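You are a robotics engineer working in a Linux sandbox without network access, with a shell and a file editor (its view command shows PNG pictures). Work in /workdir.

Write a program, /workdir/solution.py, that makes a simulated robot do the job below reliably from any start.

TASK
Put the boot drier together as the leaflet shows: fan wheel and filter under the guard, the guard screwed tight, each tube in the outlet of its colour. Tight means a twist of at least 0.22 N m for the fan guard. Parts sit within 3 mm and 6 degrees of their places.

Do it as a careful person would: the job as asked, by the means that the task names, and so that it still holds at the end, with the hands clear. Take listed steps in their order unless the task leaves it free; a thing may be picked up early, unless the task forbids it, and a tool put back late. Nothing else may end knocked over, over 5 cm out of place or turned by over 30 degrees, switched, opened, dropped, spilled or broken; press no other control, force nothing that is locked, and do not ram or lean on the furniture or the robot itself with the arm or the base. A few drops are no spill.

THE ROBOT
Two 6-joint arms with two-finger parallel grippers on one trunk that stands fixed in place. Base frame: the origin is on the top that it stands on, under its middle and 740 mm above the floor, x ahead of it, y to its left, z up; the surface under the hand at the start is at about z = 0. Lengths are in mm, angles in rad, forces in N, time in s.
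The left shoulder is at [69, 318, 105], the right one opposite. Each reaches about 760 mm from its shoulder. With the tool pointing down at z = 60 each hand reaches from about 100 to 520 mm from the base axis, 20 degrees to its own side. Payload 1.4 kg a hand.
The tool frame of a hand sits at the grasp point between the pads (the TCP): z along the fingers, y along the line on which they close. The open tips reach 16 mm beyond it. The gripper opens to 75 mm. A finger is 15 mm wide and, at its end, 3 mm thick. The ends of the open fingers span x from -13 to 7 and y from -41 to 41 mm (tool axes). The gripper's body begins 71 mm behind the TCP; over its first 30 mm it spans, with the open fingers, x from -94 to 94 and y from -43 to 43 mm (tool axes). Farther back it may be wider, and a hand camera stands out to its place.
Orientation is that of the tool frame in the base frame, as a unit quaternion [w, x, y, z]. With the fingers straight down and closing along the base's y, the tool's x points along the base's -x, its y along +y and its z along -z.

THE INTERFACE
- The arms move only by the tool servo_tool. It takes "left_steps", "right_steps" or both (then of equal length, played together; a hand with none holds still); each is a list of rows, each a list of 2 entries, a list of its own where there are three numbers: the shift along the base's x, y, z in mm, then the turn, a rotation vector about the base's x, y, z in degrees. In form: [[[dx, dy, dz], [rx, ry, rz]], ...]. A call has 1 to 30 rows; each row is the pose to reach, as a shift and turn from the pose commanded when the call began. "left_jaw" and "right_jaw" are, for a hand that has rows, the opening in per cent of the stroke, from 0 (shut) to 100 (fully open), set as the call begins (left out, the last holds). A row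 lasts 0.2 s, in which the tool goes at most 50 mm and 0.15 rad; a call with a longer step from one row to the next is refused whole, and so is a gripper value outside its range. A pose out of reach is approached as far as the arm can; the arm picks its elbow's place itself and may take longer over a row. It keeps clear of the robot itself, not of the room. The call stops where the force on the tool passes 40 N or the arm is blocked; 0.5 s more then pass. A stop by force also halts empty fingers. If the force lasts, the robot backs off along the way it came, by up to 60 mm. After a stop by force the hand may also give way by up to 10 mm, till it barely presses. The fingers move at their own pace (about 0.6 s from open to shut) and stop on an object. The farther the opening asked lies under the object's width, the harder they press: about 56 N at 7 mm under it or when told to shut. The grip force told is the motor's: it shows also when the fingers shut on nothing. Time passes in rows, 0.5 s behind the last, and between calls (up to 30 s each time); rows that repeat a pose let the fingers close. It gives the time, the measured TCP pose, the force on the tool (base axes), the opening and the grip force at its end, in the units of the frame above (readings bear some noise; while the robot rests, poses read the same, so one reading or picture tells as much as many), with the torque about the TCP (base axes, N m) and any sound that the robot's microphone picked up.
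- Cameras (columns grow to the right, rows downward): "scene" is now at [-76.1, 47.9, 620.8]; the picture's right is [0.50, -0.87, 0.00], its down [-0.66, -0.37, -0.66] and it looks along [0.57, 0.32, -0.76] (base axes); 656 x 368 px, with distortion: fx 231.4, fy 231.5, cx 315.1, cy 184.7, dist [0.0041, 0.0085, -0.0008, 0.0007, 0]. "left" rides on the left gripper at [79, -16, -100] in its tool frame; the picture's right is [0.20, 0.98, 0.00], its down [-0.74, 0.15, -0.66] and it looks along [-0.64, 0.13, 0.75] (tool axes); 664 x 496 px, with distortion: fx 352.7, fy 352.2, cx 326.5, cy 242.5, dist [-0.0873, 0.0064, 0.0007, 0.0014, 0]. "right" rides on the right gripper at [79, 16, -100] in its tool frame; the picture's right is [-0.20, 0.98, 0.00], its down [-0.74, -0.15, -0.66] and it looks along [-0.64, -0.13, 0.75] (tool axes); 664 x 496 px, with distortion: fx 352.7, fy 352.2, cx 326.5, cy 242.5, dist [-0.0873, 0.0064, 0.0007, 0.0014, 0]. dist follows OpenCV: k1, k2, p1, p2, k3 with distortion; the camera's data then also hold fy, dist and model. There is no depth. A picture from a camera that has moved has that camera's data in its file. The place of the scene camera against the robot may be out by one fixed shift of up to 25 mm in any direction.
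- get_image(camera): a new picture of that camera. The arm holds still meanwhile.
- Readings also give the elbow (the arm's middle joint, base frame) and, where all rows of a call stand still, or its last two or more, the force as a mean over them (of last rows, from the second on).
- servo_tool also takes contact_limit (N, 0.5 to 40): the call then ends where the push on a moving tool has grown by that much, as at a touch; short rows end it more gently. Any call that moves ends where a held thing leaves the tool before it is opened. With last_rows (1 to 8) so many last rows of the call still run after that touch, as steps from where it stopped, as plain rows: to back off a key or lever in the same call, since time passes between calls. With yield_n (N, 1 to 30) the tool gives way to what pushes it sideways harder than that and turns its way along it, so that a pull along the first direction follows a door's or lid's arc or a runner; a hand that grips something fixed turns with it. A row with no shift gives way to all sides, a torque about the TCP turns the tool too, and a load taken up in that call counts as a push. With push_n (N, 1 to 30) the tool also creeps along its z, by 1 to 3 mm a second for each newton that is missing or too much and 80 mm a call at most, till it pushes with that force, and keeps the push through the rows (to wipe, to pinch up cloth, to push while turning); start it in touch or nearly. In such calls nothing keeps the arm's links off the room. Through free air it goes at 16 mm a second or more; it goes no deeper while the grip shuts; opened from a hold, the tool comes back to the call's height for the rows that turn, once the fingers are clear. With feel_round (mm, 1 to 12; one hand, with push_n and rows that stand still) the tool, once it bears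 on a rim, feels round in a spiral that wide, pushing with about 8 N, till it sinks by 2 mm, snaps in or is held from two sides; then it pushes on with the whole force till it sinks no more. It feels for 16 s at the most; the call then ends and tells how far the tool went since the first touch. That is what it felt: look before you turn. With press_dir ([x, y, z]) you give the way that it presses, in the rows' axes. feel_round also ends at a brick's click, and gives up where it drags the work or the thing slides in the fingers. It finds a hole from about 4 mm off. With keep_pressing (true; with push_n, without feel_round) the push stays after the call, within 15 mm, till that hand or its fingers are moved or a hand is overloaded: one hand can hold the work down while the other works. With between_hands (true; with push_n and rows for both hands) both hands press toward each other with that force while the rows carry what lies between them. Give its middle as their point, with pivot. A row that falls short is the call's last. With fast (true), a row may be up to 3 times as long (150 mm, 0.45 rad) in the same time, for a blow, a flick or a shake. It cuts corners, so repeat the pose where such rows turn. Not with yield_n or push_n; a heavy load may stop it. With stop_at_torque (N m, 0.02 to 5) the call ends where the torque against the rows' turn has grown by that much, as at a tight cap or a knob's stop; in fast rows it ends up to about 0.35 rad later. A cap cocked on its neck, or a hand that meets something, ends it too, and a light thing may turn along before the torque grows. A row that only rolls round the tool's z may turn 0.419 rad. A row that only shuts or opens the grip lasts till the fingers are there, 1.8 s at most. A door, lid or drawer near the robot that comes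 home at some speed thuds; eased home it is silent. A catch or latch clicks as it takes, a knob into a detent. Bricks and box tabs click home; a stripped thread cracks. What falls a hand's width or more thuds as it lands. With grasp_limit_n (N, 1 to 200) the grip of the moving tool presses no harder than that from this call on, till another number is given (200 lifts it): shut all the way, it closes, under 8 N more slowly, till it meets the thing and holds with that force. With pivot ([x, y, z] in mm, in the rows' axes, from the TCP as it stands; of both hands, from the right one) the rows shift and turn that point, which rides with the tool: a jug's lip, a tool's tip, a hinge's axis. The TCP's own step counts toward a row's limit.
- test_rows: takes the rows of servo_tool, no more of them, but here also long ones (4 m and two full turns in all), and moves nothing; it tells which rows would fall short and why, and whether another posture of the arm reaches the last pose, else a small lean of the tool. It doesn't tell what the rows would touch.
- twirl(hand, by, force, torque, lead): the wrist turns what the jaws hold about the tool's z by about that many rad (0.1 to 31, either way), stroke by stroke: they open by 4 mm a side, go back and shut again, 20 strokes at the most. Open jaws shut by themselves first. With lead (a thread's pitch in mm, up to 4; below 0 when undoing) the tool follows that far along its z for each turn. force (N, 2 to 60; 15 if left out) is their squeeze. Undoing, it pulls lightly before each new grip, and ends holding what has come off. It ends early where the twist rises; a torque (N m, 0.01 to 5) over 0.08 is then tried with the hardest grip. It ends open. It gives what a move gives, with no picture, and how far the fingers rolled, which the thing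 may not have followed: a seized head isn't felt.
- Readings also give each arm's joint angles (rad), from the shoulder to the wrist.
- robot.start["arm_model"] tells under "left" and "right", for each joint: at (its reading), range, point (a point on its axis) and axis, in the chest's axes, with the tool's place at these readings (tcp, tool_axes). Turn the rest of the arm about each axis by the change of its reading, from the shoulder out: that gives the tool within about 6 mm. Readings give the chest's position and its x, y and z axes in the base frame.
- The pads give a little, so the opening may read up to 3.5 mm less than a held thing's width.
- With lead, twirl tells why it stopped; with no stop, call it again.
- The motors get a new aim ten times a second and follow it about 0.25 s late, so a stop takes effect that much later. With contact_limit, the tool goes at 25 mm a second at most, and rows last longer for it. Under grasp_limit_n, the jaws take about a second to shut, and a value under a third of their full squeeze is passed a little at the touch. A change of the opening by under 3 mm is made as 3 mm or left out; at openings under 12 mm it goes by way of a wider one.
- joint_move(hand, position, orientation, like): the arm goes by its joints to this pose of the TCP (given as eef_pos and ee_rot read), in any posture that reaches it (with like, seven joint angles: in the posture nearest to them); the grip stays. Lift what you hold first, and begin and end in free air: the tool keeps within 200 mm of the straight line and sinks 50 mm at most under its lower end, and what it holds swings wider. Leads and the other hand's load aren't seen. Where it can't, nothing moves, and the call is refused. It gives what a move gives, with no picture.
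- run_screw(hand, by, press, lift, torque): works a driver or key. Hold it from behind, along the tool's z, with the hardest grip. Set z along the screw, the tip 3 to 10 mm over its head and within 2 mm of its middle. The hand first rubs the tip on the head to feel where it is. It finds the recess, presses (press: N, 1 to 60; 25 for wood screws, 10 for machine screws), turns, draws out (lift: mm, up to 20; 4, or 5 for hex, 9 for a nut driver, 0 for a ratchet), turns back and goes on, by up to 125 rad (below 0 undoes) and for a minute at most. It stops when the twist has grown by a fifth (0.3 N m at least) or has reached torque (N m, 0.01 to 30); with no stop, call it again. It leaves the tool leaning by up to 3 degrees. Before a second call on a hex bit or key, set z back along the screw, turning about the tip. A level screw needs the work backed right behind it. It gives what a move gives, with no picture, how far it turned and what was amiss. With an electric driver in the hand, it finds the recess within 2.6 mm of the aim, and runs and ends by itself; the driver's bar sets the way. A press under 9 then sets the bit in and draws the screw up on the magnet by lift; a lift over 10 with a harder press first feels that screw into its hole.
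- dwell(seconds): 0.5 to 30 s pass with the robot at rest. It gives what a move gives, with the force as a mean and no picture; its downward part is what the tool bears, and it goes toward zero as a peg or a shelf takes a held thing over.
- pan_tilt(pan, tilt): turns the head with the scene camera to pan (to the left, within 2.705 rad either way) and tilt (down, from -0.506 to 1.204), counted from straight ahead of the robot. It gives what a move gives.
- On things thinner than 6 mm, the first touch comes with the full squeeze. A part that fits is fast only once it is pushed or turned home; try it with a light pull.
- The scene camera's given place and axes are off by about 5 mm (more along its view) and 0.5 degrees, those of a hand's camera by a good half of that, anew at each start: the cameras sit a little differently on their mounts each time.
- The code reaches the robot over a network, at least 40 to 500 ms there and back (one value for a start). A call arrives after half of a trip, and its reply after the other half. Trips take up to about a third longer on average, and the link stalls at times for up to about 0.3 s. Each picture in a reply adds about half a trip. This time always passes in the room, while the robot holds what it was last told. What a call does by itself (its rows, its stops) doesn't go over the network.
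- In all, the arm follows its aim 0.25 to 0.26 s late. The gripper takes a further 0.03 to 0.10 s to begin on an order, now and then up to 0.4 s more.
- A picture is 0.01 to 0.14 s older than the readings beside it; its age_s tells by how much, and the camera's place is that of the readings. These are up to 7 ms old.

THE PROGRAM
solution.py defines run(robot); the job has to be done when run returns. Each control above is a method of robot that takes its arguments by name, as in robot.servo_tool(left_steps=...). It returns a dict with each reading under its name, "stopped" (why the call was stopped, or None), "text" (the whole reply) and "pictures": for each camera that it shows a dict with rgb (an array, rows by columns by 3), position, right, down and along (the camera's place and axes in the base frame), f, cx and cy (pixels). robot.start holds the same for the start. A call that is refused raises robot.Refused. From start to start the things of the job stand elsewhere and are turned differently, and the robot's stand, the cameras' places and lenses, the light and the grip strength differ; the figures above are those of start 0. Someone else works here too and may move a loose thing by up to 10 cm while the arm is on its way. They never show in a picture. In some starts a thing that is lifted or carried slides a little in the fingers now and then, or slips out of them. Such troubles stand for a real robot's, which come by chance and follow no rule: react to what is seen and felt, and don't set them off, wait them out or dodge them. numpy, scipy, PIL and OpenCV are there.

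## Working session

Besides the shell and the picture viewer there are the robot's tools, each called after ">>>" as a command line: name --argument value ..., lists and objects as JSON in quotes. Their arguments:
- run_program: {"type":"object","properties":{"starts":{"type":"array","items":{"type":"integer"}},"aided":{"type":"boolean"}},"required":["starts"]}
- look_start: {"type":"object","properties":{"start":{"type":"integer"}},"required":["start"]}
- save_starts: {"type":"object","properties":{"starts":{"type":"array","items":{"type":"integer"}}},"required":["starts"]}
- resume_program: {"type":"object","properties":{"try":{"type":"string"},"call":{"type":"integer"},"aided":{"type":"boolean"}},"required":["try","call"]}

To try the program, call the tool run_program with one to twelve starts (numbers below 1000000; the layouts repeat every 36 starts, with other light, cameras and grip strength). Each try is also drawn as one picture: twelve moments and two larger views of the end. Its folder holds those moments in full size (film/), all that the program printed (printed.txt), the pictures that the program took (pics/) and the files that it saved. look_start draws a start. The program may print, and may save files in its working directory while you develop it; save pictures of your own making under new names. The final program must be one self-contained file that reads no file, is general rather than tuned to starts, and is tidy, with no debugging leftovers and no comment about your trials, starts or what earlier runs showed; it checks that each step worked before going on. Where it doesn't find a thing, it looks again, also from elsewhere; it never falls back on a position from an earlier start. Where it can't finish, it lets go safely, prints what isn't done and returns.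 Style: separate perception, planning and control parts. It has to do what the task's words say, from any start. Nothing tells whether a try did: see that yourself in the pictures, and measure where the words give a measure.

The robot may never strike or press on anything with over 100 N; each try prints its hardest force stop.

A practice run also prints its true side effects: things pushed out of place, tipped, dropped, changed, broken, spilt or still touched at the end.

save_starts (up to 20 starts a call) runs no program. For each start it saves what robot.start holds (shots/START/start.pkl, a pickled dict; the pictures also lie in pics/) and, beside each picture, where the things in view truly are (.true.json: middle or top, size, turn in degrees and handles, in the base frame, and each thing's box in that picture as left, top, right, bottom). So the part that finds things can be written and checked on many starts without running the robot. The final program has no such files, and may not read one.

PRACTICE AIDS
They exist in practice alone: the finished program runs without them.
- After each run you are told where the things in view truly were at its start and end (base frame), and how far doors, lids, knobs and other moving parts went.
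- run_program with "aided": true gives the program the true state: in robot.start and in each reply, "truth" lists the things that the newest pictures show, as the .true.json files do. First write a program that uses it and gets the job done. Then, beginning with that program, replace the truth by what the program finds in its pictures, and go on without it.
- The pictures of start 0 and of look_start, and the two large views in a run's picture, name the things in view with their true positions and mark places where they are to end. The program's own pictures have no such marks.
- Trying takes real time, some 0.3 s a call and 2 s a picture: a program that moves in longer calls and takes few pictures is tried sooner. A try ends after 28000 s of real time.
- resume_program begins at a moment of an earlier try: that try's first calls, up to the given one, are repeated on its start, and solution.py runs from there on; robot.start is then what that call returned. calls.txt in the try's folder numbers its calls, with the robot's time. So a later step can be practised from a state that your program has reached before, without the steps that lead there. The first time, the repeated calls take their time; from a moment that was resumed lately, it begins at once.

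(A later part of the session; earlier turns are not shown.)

```bash
cd /workdir; cat src/35_track.py src/40_world.py
```

```text
# ======================================================================================
# Perception: fitting the models to a hand camera's picture
# ======================================================================================


def painted_pixels(view, camera, pieces, blockers):
    """The pixels at which the solids should show their colour."""
    eye, points = camera[:3, 3], []
    for solid, frame in pieces:
        facing = (solid.skin_normals * unit(local(frame, eye) - solid.skin)).sum(1) > 0.25
        points.append(apply(frame, solid.skin[facing & solid.painted]))
    points = thinned(np.vstack(points), 90)
    pixels = view.project(points, camera)
    keep = view.shows(pixels)
    keep[keep] = unhidden(points[keep], eye, blockers)
    return pixels[keep]


def thinned(rows, most):
    if len(rows) <= most:
        return rows
    return rows[np.sort(np.random.default_rng(0).choice(len(rows), most, replace=False))]


def colour_groups(thing):
    """The solids of a thing that are sought together, as lists of pieces."""
    pieces = thing.pieces()
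    if thing.kind is BASE:
        return [[piece] for piece in pieces if piece[0].colour in HUES]
    return [pieces]


class Fit:
    """Fits a camera's pose and the poses of some things to one picture.

    The unknowns are six steps for the camera and six for each thing; prior is their covariance.
    """

    EDGE_CONTRAST = 0.035

    def __init__(self, view, things, prior, others=()):
        self.view, self.things, self.prior, self.others = view, things, prior, list(others)
        self.pull = np.zeros(len(prior))
        self.information = np.zeros_like(prior)
        self.quality = {}

    @property
    def steps(self):
        return (self.prior @ self.pull).reshape(-1, 6)

    @property
    def camera(self):
        return nudged(self.view.frame, self.steps[0])

    def frame(self, thing):
        return nudged(thing.frame, self.steps[1 + self.things.index(thing)])

    def blockers(self, without=None):
        return self.others + [piece for thing in self.things if thing is not without
                              for piece in thing.pieces(self.frame(thing))]

    def run(self):
        """Fits, and returns the things that were seen where the fit puts them."""
        things = list(self.things)
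        sightings = [sighting for thing in things for sighting in self._sightings(thing)]
        for _ in range(3):
            self.pull[:] = 0
            rough = [s for s in sightings if s[0] in things]
            for softness in (40, 16, 8, 4):
                self._solve([self._sighting_rows(*s[:3], softness) for s in rough])
            for reach in (6, 5, 4, 3, 2, 2):
                self._solve([self._edge_rows(thing, reach) for thing in things])
            self.quality.update({thing: self._quality(thing) for thing in things})
            good = [thing for thing in things if self.quality[thing] >= 1]
            if len(good) == len(things):
                return good
            things = good
        self.pull[:], self.information[:] = 0, 0
        return []

    def _slopes(self, thing, points, normals):
        """How far the points move along their picture normals with each unknown."""
        camera, index = self.camera, 6 + 6 * self.things.index(thing)
        moved = self.view.project(points[:, None] + 0.05 * np.eye(3), camera)
        slope = ((moved - self.view.project(points, camera)[:, None]) * normals[:, None]).sum(2) / 0.05
        rows = np.zeros((len(points), len(self.prior)))
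        rows[:, :6] = -np.c_[slope, np.cross(points - camera[:3, 3], slope)]
        rows[:, index:index + 6] = np.c_[slope, np.cross(points - self.frame(thing)[:3, 3], slope)]
        return rows

    def _sightings(self, thing):
        """Where the thing shows roughly, as (thing, point on it, pixel)."""
        if thing.kind is WHEEL:
            spins = [thing.frame @ pose(rot_z(angle * DEG)) for angle in range(0, 60, 10)]
            thing.frame = max(spins, key=lambda frame: self._slide(thing, thing.pieces(frame))[0])
        slides = [self._slide(thing, pieces) for pieces in colour_groups(thing)]
        return [(thing, local(thing.frame, point), pixel) for merit, point, pixel in slides if merit]

    def _slide(self, thing, pieces):
        """Slides an outline over the picture: (merit, its middle, pixel where that fits best)."""
        view, blockers = self.view, self.blockers(without=thing) + pieces
        outline = Outline(view, view.frame, pieces, blockers)
        inner = painted_pixels(view, view.frame, pieces, blockers)
        if outline.share < 0.3 or len(inner) < 5:
            return 0.0, None, None
        point = outline.points.mean(0)
        slopes = self._slopes(thing, np.array([point, point]), np.eye(2))
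        doubt = slopes @ self.prior @ slopes.T + np.eye(2)
        reach = np.clip(3.2 * np.sqrt(np.diag(doubt)), 3, 90)
        xs, ys = (np.arange(-r, r + 0.1, max(1.0, r / 30)) for r in reach)
        shifts = np.stack(np.meshgrid(xs, ys), -1).reshape(-1, 1, 2)
        edge = thinned(np.c_[outline.pixels, outline.normals], 120)
        colour = sample(view.likeness(pieces[0][0].colour), inner + shifts).mean(1)
        merit = (view.edginess(edge[:, :2] + shifts, edge[:, 2:]).mean(1) + colour
                 - 0.015 * (shifts @ np.linalg.inv(doubt) * shifts).sum((1, 2)))
        best = merit.argmax()
        return merit[best] * (colour[best] > 0.3), point, view.project(point) + shifts[best, 0]

    def _sighting_rows(self, thing, point, pixel, softness):
        point = apply(self.frame(thing), point)
        miss = pixel - self.view.project(point, self.camera)
        weight = 1 / (1 + (miss @ miss) / softness ** 2) / 2.0 ** 2
        return self._slopes(thing, np.array([point, point]), np.eye(2)), miss, np.full(2, weight)

    def _edge_rows(self, thing, reach):
        outline = Outline(self.view, self.camera, thing.pieces(self.frame(thing)), self.blockers())
        count = len(outline.points)
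        if count < 8:
            return np.zeros((0, len(self.prior))), np.zeros(0), np.zeros(0)
        miss, contrast = self.view.edges_near(outline.pixels, outline.normals, reach)
        worth = min(1.0, (80 if thing.kind is BASE else 30) / count) / 0.6 ** 2
        weight = worth * ramp(contrast - self.EDGE_CONTRAST, 0.04) / (1 + (3 * miss / reach) ** 2)
        return self._slopes(thing, outline.points, outline.normals), miss, weight

    def _solve(self, blocks):
        self.information[:] = 0
        drive = np.zeros(len(self.prior))
        for rows, miss, weight in blocks:
            self.information += rows.T @ (rows * weight[:, None])
            drive += rows.T @ (weight * miss)
        self.pull = np.linalg.solve(self.information @ self.prior + np.eye(len(drive)),
                                    drive + self.information @ self.steps.ravel())

    def _quality(self, thing):
        """At least 1 where both the contour and the colour of the thing are there."""
        view, camera, blockers = self.view, self.camera, self.blockers()
        pieces = thing.pieces(self.frame(thing))
        outline = Outline(view, camera, pieces, blockers)
        inner = painted_pixels(view, camera, pieces[:1], blockers)
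        if len(outline.points) < 12 or len(inner) < 3:
            return 0.0
        miss, contrast = view.edges_near(outline.pixels, outline.normals, 2.5)
        edges = np.mean((abs(miss) < 1.2) & (contrast > self.EDGE_CONTRAST))
        colour = sample(view.likeness(pieces[0][0].colour), inner[None]).mean()
        return min(edges / 0.55, colour / 0.3)


class Belief:
    """One covariance over the errors of the arms, of the scene camera and of the things."""

    def __init__(self):
        self.slots, self.covariance = {}, np.zeros((0, 0))

    def enter(self, item, spreads, source=None, slopes=None):
        """Starts an item afresh; with slopes, it also shares the errors of source."""
        if item not in self.slots:
            self.slots[item] = len(self.covariance) + np.arange(len(spreads))
            self.covariance = np.pad(self.covariance, (0, len(spreads)))
        slot, mapping = self.slots[item], np.eye(len(self.covariance))
        mapping[slot] = 0
        if source is not None:
            mapping[np.ix_(slot, self.slots[source])] = slopes
        self.covariance = mapping @ self.covariance @ mapping.T
        self.covariance[slot, slot] += np.square(spreads)

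    def loosen(self, things, spreads):
        """Allows for the things having moved, as one body, about the first one."""
        slopes = np.zeros((len(self.covariance), 6))
        for thing in things:
            slopes[self.slots[thing]] = carried_along(thing.foot - things[0].foot) * spreads
        self.covariance += slopes @ slopes.T

    def update(self, view, arm, q, things, others):
        """Corrects everything by a hand camera's picture; returns the things seen in it."""
        self._forget_leftover(arm, q)
        view.frame = arm.camera(q)
        mapping = np.zeros((6 + 6 * len(things), len(self.covariance)))
        mapping[:6, self.slots[arm]] = arm.camera_slopes(q)
        for k, thing in enumerate(things):
            mapping[6 + 6 * k:12 + 6 * k, self.slots[thing]] = np.eye(6)
        shared = self.covariance @ mapping.T
        fit = Fit(view, things, mapping @ shared, others)
        seen = fit.run()
        gain = np.linalg.solve(fit.information @ fit.prior + np.eye(len(mapping)), fit.information)
        self.covariance -= shared @ (gain + gain.T) / 2 @ shared.T
        steps = shared @ fit.pull
        for item, slot in self.slots.items():
            item.nudge(steps[slot])
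        view.frame = arm.camera(q)
        view.fit = fit  # DEV
        return seen

    def _forget_leftover(self, arm, q):
        kept = np.exp(-length(q - arm.last_posture) / 1.0 - 0.03)
        slot, arm.last_posture = self.slots[arm][arm.LEFTOVER], q
        arm.errors[arm.LEFTOVER] *= kept
        self.covariance[slot] *= kept
        self.covariance[:, slot] *= kept
        self.covariance[slot, slot] += (1 - kept ** 2) * arm.SPREAD[arm.LEFTOVER] ** 2


def carried_along(lever):
    """How a point at this lever follows the small steps of the body that it is on."""
    slopes = np.eye(6)
    slopes[:3, 3:] = np.cross(np.eye(3), lever).T
    return slopes


def find_camera_mount(views, told_mount, width):
    """Where a hand camera truly sits on its gripper, from the fingertips in its pictures."""
    pieces = finger_pieces(FINGERTIPS, pose(), width)

    def contour(mount):
        outline = Outline(views[0], mount, pieces, [])
        keep = outline.points[:, 2] > -14
        return outline.points[keep], outline.pixels[keep], outline.normals[keep]

    points, _, normals = contour(told_mount)
    shifts = np.array(list(itertools.product(np.arange(-8, 8.1, 0.6), repeat=3)))
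    pixels = views[0].project(points - shifts[:, None], told_mount)
    merit = sum(view.edginess(pixels, normals).mean(1) for view in views)
    mount = shifted(told_mount, shifts[merit.argmax()])
    for reach in (4, 3, 3, 2, 2):
        points, pixels, normals = contour(mount)
        moved = views[0].project(points[:, None] - 0.05 * np.eye(3), mount)
        slopes = np.tile(((moved - pixels[:, None]) * normals[:, None]).sum(2) / 0.05, (len(views), 1))
        miss, contrast = np.hstack([view.edges_near(pixels, normals, reach) for view in views])
        weight = (contrast > 0.1) / (1 + (4 * miss / reach) ** 2)
        mount = shifted(mount, np.linalg.solve(slopes.T @ (slopes * weight[:, None]) + 0.05 * np.eye(3),
                                               slopes.T @ (weight * miss)))
    return mount


# ======================================================================================
# Perception: what is known about the room
# ======================================================================================


class HeadError:
    """How far the scene camera is off its told pose."""

    SPREAD = np.repeat([14.0, 0.7 * DEG], 3)

    def __init__(self):
        self.step = np.zeros(6)

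    def nudge(self, step):
        self.step += step


class Load:
    """A thing in the hand; in_tool is its pose in the tool's frame."""

    def __init__(self, thing, in_tool):
        self.thing, self.in_tool, self.as_taken = thing, in_tool, in_tool


class World:
    """The things and the arms, as the pictures so far have shown them."""

    WANTED = (BASE, LEAFLET, TUBE_BOARD, NOZZLE_HOLDER, WHEEL, FILTER, POT, POT, GUARD)
    ON_CARRIER = np.array([0.7, 0.7, 0.3, 1.2 * DEG, 1.2 * DEG, 0])
    SIGHT = 430.0

    def __init__(self, arms, postures):
        self.arms, self.postures = arms, postures
        self.things, self.load, self.seen_closely = [], None, set()
        self.head, self.belief = HeadError(), Belief()
        for item in (self.head, *arms.values()):
            self.belief.enter(item, item.SPREAD)

    def all_of(self, kind):
        return [thing for thing in self.things if thing.kind is kind]

    @property
    def base(self):
        return self.all_of(BASE)[0]

    def unfound(self):
        return [kind for k, kind in enumerate(self.WANTED)
                if len(self.all_of(kind)) <= self.WANTED[:k].count(kind)]

    def family(self, thing):
        """The thing and all that it carries."""
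        return [thing] + [member for other in self.things if other.carrier is thing
                          for member in self.family(other)]

    def doubt(self, thing):
        """The margin to keep from a thing for not knowing its place well."""
        if thing in self.seen_closely:
            return 0.0
        return 10.0 if self.seen_closely else 25.0

    def arm_pieces(self, hand, width=75.0):
        arm, q = self.arms[hand], self.postures[hand]
        return link_pieces(hand, q) + hand_pieces(arm.tool(q), width, arm.mount)

    def scene_view(self, picture):
        view = View(picture)
        view.frame = nudged(view.told, self.head.step)
        for solid, frame in self.arm_pieces("left") + self.arm_pieces("right"):
            view.cover(apply(frame, solid.corners), 3)
        for solid in MOUNTINGS:
            view.cover(solid.corners, 6)
        view.balance(view.project(TABLE_POINTS))
        return view

    def hand_view(self, picture, hand, width):
        view, arm = View(picture), self.arms[hand]
        q = self.postures[hand] = solve_joints(hand, view.told @ inverse(arm.told_mount))
        view.frame = arm.camera(q)
        for solid, frame in gripper_pieces(arm.tool(q), width):
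            view.cover(apply(frame, solid.corners), 4)
        view.balance(view.project(TABLE_POINTS))
        return view

    def survey(self, view):
        """Enters what a scene picture shows of the things that have not been found yet."""
        view.cover_things(self.things)
        for kind in self.unfound():
            if kind is BASE:
                rests, near, within = turned(pose()), np.zeros(2), 900
            elif not self.things:
                return
            elif kind is LEAFLET:
                rests, near, within = turned(pose(self.base.frame[:3, :3]), range(-40, 41, 8)), self.base.foot, 500
            else:
                rests, near, within = turned(pose()) if kind in RACKED else [pose()], self.base.foot, 550
            finds = Pattern(kind).search(view, rests, near, within)
            if finds and finds[0][0] > 0.42:
                thing = Thing(kind, finds[0][1])
                self._enter_from_scene(thing, view)
                for item, at in RACKED.get(kind, ()):
                    self.enter_on(Thing(item, thing.frame @ pose(at=at), thing), self.ON_CARRIER)
                view.cover_things(self.family(thing))

    def _enter_from_scene(self, thing, view):
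        camera, pixel = view.frame, view.project(thing.middle)
        slopes = np.diag([0, 0, 0, 0, 0, 1.0])
        for k, step in enumerate(1e-3 * np.eye(6)):
            slopes[:3, k] = (view.on_level(pixel, thing.middle[2], nudged(camera, step))
                             - view.on_level(pixel, thing.middle[2]))[0] / 1e-3
        self.things.append(thing)
        own = 8.0 if thing.kind is LEAFLET else 5.0
        self.belief.enter(thing, [own, own, 0.1, 0.001, 0.001, 3 * DEG], self.head, slopes)

    def enter_on(self, thing, spreads):
        """Enters a thing that sits on its carrier and so shares the errors of that."""
        self.things.append(thing)
        self.belief.enter(thing, spreads, thing.carrier, carried_along(thing.foot - thing.carrier.foot))

    def jolt(self, thing, shift):
        """Allows for the thing having slid on the table, with its carrier and its cargo."""
        while thing.carrier:
            thing = thing.carrier
        self.belief.loosen(self.family(thing), np.array([shift, shift, 0, 0, 0, shift / 150]))

    def observe(self, view, hand):
        """Corrects the arm and the things by a hand camera's picture; returns the things seen."""
        arm, q = self.arms[hand], self.postures[hand]
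        others = self.load.thing.pieces(arm.tool(q) @ self.load.in_tool) if self.load else []
        blockers = others + [piece for thing in self.things for piece in thing.pieces()]
        expected = []
        for thing in self.things:
            if (thing.kind.tracked and length(thing.middle - view.frame[:3, 3]) < self.SIGHT
                    and Outline(view, view.frame, thing.pieces(), blockers).share
                    > (0.08 if thing.kind is BASE else 0.3)):
                expected.append(thing)
            else:
                others += thing.pieces()
        for wheel in self.all_of(WHEEL):
            if wheel in expected:
                self.belief.loosen([wheel], np.r_[0, 0, 0, 5 * DEG * abs(wheel.axis)])
        seen = self.belief.update(view, arm, q, expected, others)
        self.seen_closely.update(seen, (thing.carrier for thing in seen if thing.carrier))
        return seen

    def measure_load(self, view, hand, slack=1.0):
        """Finds how the load sits in the fingers; False if the picture does not show it there."""
        tool, thing = self.arms[hand].tool(self.postures[hand]), self.load.thing
        thing.frame = tool @ self.load.as_taken
        spreads = np.array([0.4 * slack, 0.5, 0.4 * slack, 1 * DEG, 2 * DEG * slack, 1 * DEG])
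        slopes = (carried_along(thing.foot - apply(tool, 8 * UP))
                  @ np.kron(np.eye(2), tool[:3, :3]) * spreads)
        slopes = np.c_[slopes, np.kron(np.diag([1.5 * slack, 5 * DEG]), thing.axis[:, None])]
        fit = Fit(view, [thing], np.pad(slopes @ slopes.T, (6, 0)))
        view.held_fit = fit  # DEV
        if not fit.run():
            return False
        self.load.in_tool = inverse(tool) @ fit.frame(thing)
        return True


def squared_up(in_tool):
    """A round thing's pose in the tool's frame once the pads have shut on it."""
    axis = in_tool[:3, 2]
    return pose(turn_between(axis, unit(axis * [1, 0, 1])) @ in_tool[:3, :3], in_tool[:3, 3] * [1, 0, 1])


TABLE_POINTS = np.array(list(itertools.product(range(0, 620, 12), range(-520, 520, 12), [0.0])))
```

```bash
cd /workdir; cat src/50_plan.py src/60_control.py src/70_job.py
```

```text
# ======================================================================================
# Planning
# ======================================================================================


class Seat:
    """Where a part belongs on its host.

    mouth and home are the heights of the part's foot as it enters and once it is in.
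    """

    def __init__(self, kind, host, at, mouth, home):
        self.kind, self.host, self.at, self.mouth, self.home = kind, host, at, mouth, home
        self.part = None

    def frame(self, height):
        return self.host.frame @ pose(at=(*self.at, height))


class Grasp:
    """How a part is taken to a seat: the tool in the part's frame, and its rotation at the seat."""

    def __init__(self, part, seat, in_part, seat_rotation, width, cost):
        self.part, self.seat, self.in_part = part, seat, in_part
        self.seat_rotation, self.width, self.cost = seat_rotation, width, cost

    @property
    def tool(self):
        return self.part.frame @ self.in_part


def opening_for(width):
    return min(width + 18.0, 75.0)


def backed_off(tool, by):
    return shifted(tool, by * unit(UP - 2 * tool[:3, 2]))


def free_lift(part):
    """How far a part has to rise to come free."""
    return 24.0 if part.carrier else 15.0


class Planner:
    """Postures, routes and grasps for one arm that keep clear of all that is known."""

    JOINT_MARGIN, LEAST_ELBOW = 0.05, 0.45
    BULK_MARGIN, ROUTE_CLEARANCE = 3.0, 14.0

    def __init__(self, world, hand):
        self.world, self.hand, self.arm = world, hand, world.arms[hand]

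    def allowed(self, q):
        return q is not None and q[2] > self.LEAST_ELBOW and self._room(q).min() > self.JOINT_MARGIN

    @staticmethod
    def _room(q):
        return np.minimum(q - JOINT_LOW, JOINT_HIGH - q)

    def posture(self, tool):
        """The joint readings for a true tool pose, or None if the arm cannot take it."""
        q = self.arm.joints(tool)
        return q if self.allowed(q) else None

    def strain(self, q):
        """How awkward a posture is."""
        if not self.allowed(q):
            return np.inf
        return (0.3 * abs(q[5]) + 0.3 * abs(q[4]) + 3 * np.maximum(0.25 - self._room(q), 0).sum()
                + 2 * max(0.75 - q[2], 0) + 3 * max(-0.4 - q[1], 0))

    def clearance(self, q, width, load=None, ignoring=()):
        """The least distance of the arm and its load from the room, up to 30 mm."""
        tool = self.arm.tool(q)
        pieces = hand_pieces(tool, width, self.arm.mount) + link_pieces(self.hand, q)[1:]
        clouds = [apply(frame, solid.cloud) for solid, frame in pieces]
        margins = [0.0 if solid in FINGERTIPS else self.BULK_MARGIN for solid, _ in pieces]
        if load:
            clouds.append(apply(tool @ load.in_tool, load.thing.kind.skin[::3]))
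            margins.append(0.0)
        points, margins = np.vstack(clouds), np.repeat(margins, [len(cloud) for cloud in clouds])
        least = min(30.0, (points[:, 2] - margins).min())
        solids, frames, doubts = zip(*self._obstacles(ignoring))
        middles = np.array([apply(frame, solid.middle) for solid, frame in zip(solids, frames)])
        gaps = cdist(middles, points) - np.array([[s.extent + d] for s, d in zip(solids, doubts)])
        for k in np.flatnonzero(gaps.min(1) < least + self.BULK_MARGIN):
            near = gaps[k] < 30 + self.BULK_MARGIN
            distances = solids[k].distance(local(frames[k], points[near]))
            least = min(least, (distances - margins[near]).min() - doubts[k])
        return least

    def _obstacles(self, ignoring):
        world, other = self.world, HANDS[1 - HANDS.index(self.hand)]
        for thing in world.things:
            if thing not in ignoring:
                yield from ((solid, frame, world.doubt(thing)) for solid, frame in thing.pieces())
        yield from ((solid, frame, 20.0) for solid, frame in world.arm_pieces(other))
        yield from ((solid, pose(), 5.0) for solid in MOUNTINGS)

    def route(self, start, goal, width):
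        """Postures that lead from start to goal, rising as far as needed; None if there are none."""
        ends = [(forward(self.hand, q), self.clearance(q, width, self.world.load)) for q in (start, goal)]
        top = max(tool[2, 3] for tool, _ in ends)
        routes = [[start, goal]] + [
            [start, self._raised(start, top + rise, inward), self._raised(goal, top + rise, inward), goal]
            for inward in (0, 70, 150) for rise in (0, 25, 50, 80, 120, 170, 230)]
        for wanted in (self.ROUTE_CLEARANCE, 5.0):
            for route in routes:
                if all(self._passable(a, b, width, ends, wanted) for a, b in zip(route, route[1:])):
                    return route
        return None

    def _raised(self, q, height, inward):
        tool = forward(self.hand, q)
        for pull in range(inward, inward + 200, 10):
            raised = solve_joints(self.hand, shifted(tool, UP * (height - tool[2, 3]) - pull * compass(q[0])))
            if raised is not None and raised[2] > self.LEAST_ELBOW:
                raised[1] = max(raised[1], min(q[1], -0.4))
                return raised.clip(JOINT_LOW + self.JOINT_MARGIN, JOINT_HIGH - self.JOINT_MARGIN)
        return q

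    def _passable(self, a, b, width, ends, wanted):
        """Whether a leg keeps the wanted clearance, or near the route's ends what those have."""
        for share in spread(travel(self.hand, a, b), 12.0):
            q = a + share * (b - a)
            tool = forward(self.hand, q)
            needed = min(wanted, *(have - 1.5 + 0.12 * length(tool[:3, 3] - end[:3, 3]) for end, have in ends))
            if self.clearance(q, width, self.world.load) < needed:
                return False
        return True

    def viewpoint(self, point, distance, swing=0.0, tilt=15 * DEG, clearance=20.0):
        """A posture near the wished one from which the hand camera sees a point."""
        eye = self.arm.mount[:3, 3]
        sight = unit(np.array([14.0, 0, 18]) - eye)
        options = sorted(itertools.product((0, 30, 60, 100, 150), range(-60, 61, 20), range(-10, 51, 10)),
                         key=lambda option: option[0] / 2 + abs(option[1]) + abs(option[2]))
        for farther, more_swing, more_tilt in options:
            rot = tool_rotation(bearing(self.hand, point) + swing + more_swing * DEG, tilt + more_tilt * DEG)
            q = self.posture(pose(rot, point - rot @ (eye + sight * (distance + farther))))
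            if q is not None and q[1] > -0.45 and self.clearance(q, 75.0, self.world.load) >= clearance:
                return q
        return None

    def grasp(self, part, seat):
        """The easiest way to take the part to the seat, or None."""
        kind, best = part.kind, None
        holds = [(0.3 * rank + abs(tilt - 20) / 60, width,
                  pose(tool_rotation(0, tilt * DEG), UP * height) @ pose(at=-depth * UP))
                 for rank, (height, width, depth) in enumerate(kind.grips)
                 for tilt in range(kind.tilts[0], kind.tilts[1] + 1, 5)]
        for cost, width, hold in sorted(holds, key=lambda entry: entry[0]):
            limit = (best.cost if best else 50) - cost
            pick_cost, pick = self.easiest_spin(part.frame, hold, free_lift(part), opening_for(width),
                                                limit, [part])
            if pick is not None:
                place_cost, place = self.easiest_spin(seat.frame(seat.home), hold, seat.mouth + 12 - seat.home,
                                                      width + 5, limit - pick_cost, [part])
                if place is not None:
                    best = Grasp(part, seat, inverse(part.frame) @ pick, place[:3, :3], width,
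                                 cost + pick_cost + place_cost)
        return best

    def easiest_spin(self, frame, hold, rise, width, limit, ignoring=()):
        """Of the tool poses that hold a round part at frame and can rise: the cheapest and its cost."""
        options = []
        for spin in range(0, 360, 10):
            tool = frame @ pose(rot_z(spin * DEG)) @ hold
            rough = solve_joints(self.hand, shifted(tool, -25 * compass(bearing(self.hand, tool[:3, 3]))))
            if rough is not None and self._room(rough).min() > -0.1 and 0.3 * abs(rough[5]) < limit + 0.05:
                low, high = (self.arm.joints(shifted(tool, UP * up)) for up in (0, rise))
                options.append((max(self.strain(low), self.strain(high)), tool, low))
        best = None
        for cost, tool, q in sorted(options, key=lambda option: option[0]):
            if cost >= limit:
                break
            clearance = self.clearance(q, width, ignoring=ignoring)
            cost += 0.15 * max(8 - clearance, 0)
            if clearance > -0.5 and cost < limit:
                limit, best = cost, tool
        return limit, best


def travel(hand, a, b):
    """About how far the hand's farthest-swinging point goes between two postures."""
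    tools = [forward(hand, a + share * (b - a)) for share in np.linspace(0, 1, 4)]
    steps = [difference(*pair) for pair in zip(tools, tools[1:])]
    return sum(max(length(step[:3]), 250 * length(step[3:])) for step in steps)


# ======================================================================================
# Control
# ======================================================================================


class Mishap(Exception):
    """A step did not go as planned."""


def read_tool(reply, hand):
    w, x, y, z = reply[hand + "_ee_rot"]
    return pose(Rotation.from_quat([x, y, z, w]).as_matrix(), reply[hand + "_eef_pos"])


class Hand:
    """Moves one arm. read is the pose that it reports, aim the one that it was last sent to."""

    ROW_TRAVEL, MOST_ROWS = 32.0, 30

    def __init__(self, robot, arm):
        self.robot, self.arm, self.name = robot, arm, arm.hand
        self._note(robot.start, None)

    def _note(self, reply, aim):
        self.reply, self.read = reply, read_tool(reply, self.name)
        self.q = solve_joints(self.name, self.read)
        self.width = reply[self.name + "_width"]
        self.force = np.array(reply[self.name + "_contact_force"])
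        self.aim_known = aim is not None and not reply["stopped"] and "out of reach" not in reply["text"]
        self.aim = aim if self.aim_known else self.read
        return reply["stopped"]

    @property
    def tool(self):
        """Where the tool truly is."""
        return self.arm.tool(self.q)

    def servo(self, aims, width=None, **options):
        """Sends the arm through some poses, one a row; returns why it stopped, if it did."""
        steps = [difference(aim, self.aim) for aim in aims]
        options[self.name + "_steps"] = [[step[:3].tolist(), (step[3:] / DEG).tolist()] for step in steps]
        if width is not None:
            options[self.name + "_jaw"] = float(np.clip(width / 0.75, 0, 100))
        return self._note(self.robot.servo_tool(**options), aims[-1])

    def follow(self, route, width=None):
        """Goes through some postures in free air, easing in and out of each."""
        postures = []
        for a, b in zip(route, route[1:]):
            count = int(travel(self.name, a, b) / self.ROW_TRAVEL) + 3
            pace = np.minimum(np.minimum(np.arange(count), np.arange(count)[::-1]) * 0.4 + 0.3, 1)
            postures += [a + share * (b - a) for share in pace.cumsum() / pace.sum()]
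        known = self.aim_known
        for chunk in np.array_split(postures, (len(postures) - 1) // self.MOST_ROWS + 1):
            stopped = self.servo([forward(self.name, q) for q in chunk], width)
            if stopped:
                raise Mishap(stopped)
        if not known:
            self.aim = self.read

    def steer(self, aim, pace, width=None, **options):
        """Moves the aim along a straight line, by pace mm a row."""
        step = difference(aim, self.aim)
        count = min(int(max(length(step[:3]), 250 * length(step[3:])) / pace) + 1, self.MOST_ROWS)
        return self.servo([nudged(self.aim, step * (k + 1) / count) for k in range(count)], width, **options)

    def slide(self, tool, pace=15.0, width=None, **options):
        """Goes straight to a true tool pose."""
        q = self.arm.joints(tool)
        if q is None:
            raise Mishap("a pose is out of reach")
        return self.steer(forward(self.name, q), pace, width, **options)

    def settle(self, tool, point, within):
        """Goes to a true tool pose, and on till a point given in the tool's frame is in place."""
        if length(tool[:3, 3] - self.tool[:3, 3]) > 3:
            self.slide(tool)
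        for _ in range(4):
            miss = apply(tool, point) - apply(self.tool, point)
            if length(miss[:2]) < within and abs(miss[2]) < within + 0.8:
                break
            self.servo([shifted(self.aim, 0.8 * miss)])

    def stay(self, rows, width=None, **options):
        return self.servo([self.aim] * rows, width, **options)

    def stir(self, radius):
        """Spirals out to a radius and back, level."""
        radii = np.r_[np.linspace(1.2, radius, 24), np.linspace(radius, 0, 7)[1:]]
        return self.servo([shifted(self.aim, r * compass(k * np.pi / 3.5)) for k, r in enumerate(radii)])

    def twirl(self, **options):
        return self._note(self.robot.twirl(hand=self.name, **options), None)


# ======================================================================================
# The job
# ======================================================================================


class Assembly:
    def __init__(self, robot):
        self.robot, start = robot, robot.start
        arms = {}
        for hand in HANDS:
            tool = pose(np.array(start["arm_model"][hand]["tool_axes"]).T, start[hand + "_eef_pos"])
            arms[hand] = ArmModel(hand, inverse(tool) @ View(start["pictures"][hand]).told)
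        self.hands = {hand: Hand(robot, arms[hand]) for hand in HANDS}
        self.world = World(arms, {hand: self.hands[hand].q for hand in HANDS})
        self.hand = self.planner = None

    # ---- looking

    def picture(self, camera):
        return self.robot.get_image(camera=camera)["pictures"][camera]

    def view(self):
        return self.world.hand_view(self.picture(self.hand.name), self.hand.name, self.hand.width)

    def look(self):
        """Takes a picture with the hand camera; returns the things that are where they should be."""
        view = self.view()
        if self.world.load and not any(self.world.measure_load(view, self.hand.name, slack) for slack in (1, 3)):
            raise Mishap(f"the {self.world.load.thing.kind.name} is not in the fingers as it should be")
        return self.world.observe(view, self.hand.name)

    def go(self, q, width=None):
        route = None if q is None else self.planner.route(self.hand.q, q, max(width or 0, self.hand.width))
        if route is None:
            raise Mishap("the arm finds no free way")
        self.hand.follow(route, width)

    def get_bearings(self):
        world = self.world
        world.survey(world.scene_view(self.robot.start["pictures"]["scene"]))
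        name = min(HANDS, key=lambda hand: length(world.base.foot - arm_foot(hand)))
        self.hand, self.planner = self.hands[name], Planner(world, name)
        arm, views = self.hand.arm, []
        high = self.hand.q - [0, 0.25, 0.1, 0, 0, 0]
        self.hand.follow([self.hand.q, high], 75.0)
        for along, distance, swing, tilt in ((0, 290, 0, 15), (-60, 260, 35, 15), (60, 260, -35, 15),
                                             (0, 230, 0, 35), (90, 190, 25, 5), (-90, 190, -25, 5)):
            point = apply(world.base.frame, (along, -20, DECK))
            self.go(self.planner.viewpoint(point, distance, swing * DEG, tilt * DEG))
            picture = self.picture(name)
            views.append(View(picture))
            if len(views) in (1, 3):
                arm.mount = find_camera_mount(views, arm.told_mount, self.hand.width)
            world.observe(world.hand_view(picture, name, self.hand.width), name)
            if world.unfound():
                world.survey(world.scene_view(self.picture("scene")))

    # ---- handling

    def pick(self, grasp):
        part, hand, world = grasp.part, self.hand, self.world
        self.go(self.planner.posture(backed_off(grasp.tool, 40)), opening_for(grasp.width))
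        world.jolt(part, 1.0)
        if part not in self.look():
            raise Mishap(f"the {part.kind.name} is not where it was")
        hand.settle(backed_off(grasp.tool, 25), np.zeros(3), 2.0)
        hand.slide(grasp.tool, contact_limit=15)
        self.look()
        hand.settle(grasp.tool, np.zeros(3), 0.7)
        hand.stay(1, 0.0, grasp_limit_n=40)
        world.things.remove(part)
        world.load = Load(part, squared_up(inverse(hand.tool) @ part.frame))
        hand.slide(shifted(hand.tool, UP * free_lift(part)), pace=6)
        part.carrier = None
        self.look()

    def over(self, seat, height, rotation):
        """The tool pose near a rotation that holds the load's foot at a height over its seat."""
        in_tool, frame = self.world.load.in_tool, seat.frame(height)
        rot = turn_between(rotation @ in_tool[:3, 2], frame[:3, 2]) @ rotation
        return pose(rot, frame[:3, 3] - rot @ in_tool[:3, 3])

    def depth(self, seat):
        """Where the load's foot is, from its home."""
        return local(seat.frame(seat.home), apply(self.hand.tool, self.world.load.in_tool[:3, 3]))

    def line_up(self, grasp):
        seat, hand = grasp.seat, self.hand
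        self.go(self.planner.posture(self.over(seat, seat.mouth + 12, grasp.seat_rotation)))
        for gap in (4, 2):
            if seat.host not in self.look():
                raise Mishap(f"the {seat.host.kind.name} is not where it was")
            hand.settle(self.over(seat, seat.mouth + gap, grasp.seat_rotation),
                        self.world.load.in_tool[:3, 3], 0.4)

    def insert(self, grasp):
        seat, hand = grasp.seat, self.hand
        down = -seat.host.axis
        entry = (SHAFT_TOP if seat.kind is WHEEL else seat.mouth) - seat.home
        hand.steer(shifted(hand.aim, down * (self.depth(seat)[2] - entry + 6)), 2)
        note("  after slide", self.depth(seat), entry)  # DEV
        for radius in (3, 5):
            if self.depth(seat)[2] > entry - 2.5:
                hand.stir(radius)
                note("  after stir", self.depth(seat))  # DEV
        hand.steer(shifted(hand.read, down * (self.depth(seat)[2] + 3)), 3)
        note("  after down", self.depth(seat))  # DEV
        for _ in range(1 if seat.kind is GUARD else 3):
            hand.steer(shifted(hand.aim, down * 6), 3)
            note("  after push", self.depth(seat))  # DEV
            F = np.array(link_frames(hand.name, hand.q)[:6]); ax = F[range(6), :3, [2, 1, 1, 1, 0, 2]]
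            tau = np.cross(ax, hand.read[:3, 3] - F[:, :3, 3]) @ hand.force / 1000 + ax @ hand.reply[hand.name + "_torque"]
            note("K", (hand.q - solve_joints(hand.name, hand.aim)).round(4).tolist(), tau.round(3).tolist())
        if seat.kind is not GUARD:
            hand.steer(hand.read, 6)
        note("  after relax", self.depth(seat))  # DEV

    def release(self, grasp):
        seat, hand, world, part = grasp.seat, self.hand, self.world, grasp.part
        part.frame, part.carrier = hand.tool @ world.load.in_tool, seat.host
        hand.stay(1, grasp.width + (5 if part.kind is WHEEL else 14))
        world.load, seat.part = None, part
        world.jolt(seat.host, 1.5)
        world.enter_on(part, [1, 1, 1.5, 2 * DEG, 2 * DEG, 0])
        hand.slide(shifted(hand.tool, 20 * UP) if part.kind is WHEEL else backed_off(hand.tool, 30), pace=8)
        self.go(self.planner.viewpoint(part.middle, 185, 0, 5 * DEG, 12), 75.0)
        seen = self.look()
        note("  placed", part in seen, local(seat.frame(seat.home), part.foot), lean(part.frame) / DEG)  # DEV

    def fit(self, seats):
        while any(seat.part is None for seat in seats):
            seat = next(seat for seat in seats if seat.part is None)
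            parts = [part for part in self.world.all_of(seat.kind) if part not in self.world.family(self.world.base)]
            for part in parts:
                if part not in self.world.seen_closely:
                    self.go(self.planner.viewpoint(part.middle, 220), 75.0)
                    self.look()
            grasps = [self.planner.grasp(part, seat) for part in parts]
            grasp = min(filter(None, grasps), key=lambda grasp: grasp.cost)
            note("==", seat.kind.name, "cost", grasp.cost, "tilt", 180 - lean(grasp.in_part) / DEG, "h", grasp.in_part[2, 3])  # DEV
            self.pick(grasp)
            self.line_up(grasp)
            self.insert(grasp)
            if seat.kind is GUARD:
                self.hand.twirl(by=12.0, force=30, torque=0.35, lead=2.0)
            self.release(grasp)

    def run(self):
        self.get_bearings()
        base = self.world.base
        self.fit([Seat(WHEEL, base, WELL_AT, WELL_TOP, DECK)])
        self.fit([Seat(FILTER, base, WELL_AT, WELL_TOP, WELL_TOP - 4)])
        self.fit([Seat(GUARD, base, WELL_AT, WELL_TOP + 8, WELL_TOP - 4)])
        self.fit([Seat(POT, base, at, SOCKET_TOP, DECK) for at in SOCKETS_AT])
        outlets = ([Seat(GLOVE_TUBE, base, at, OUTLET_TOP, DECK) for at in GLOVE_OUTLETS_AT]
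                   + [Seat(BOOT_TUBE, base, at, OUTLET_TOP, DECK) for at in BOOT_OUTLETS_AT])
        self.fit(outlets)
        self.fit([Seat(GLOVE_NOZZLE if seat.kind is GLOVE_TUBE else BOOT_NOZZLE, seat.part, (0, 0),
                       seat.kind.height, seat.kind.height - 16) for seat in outlets])


def run(robot):
    Assembly(robot).run()
```

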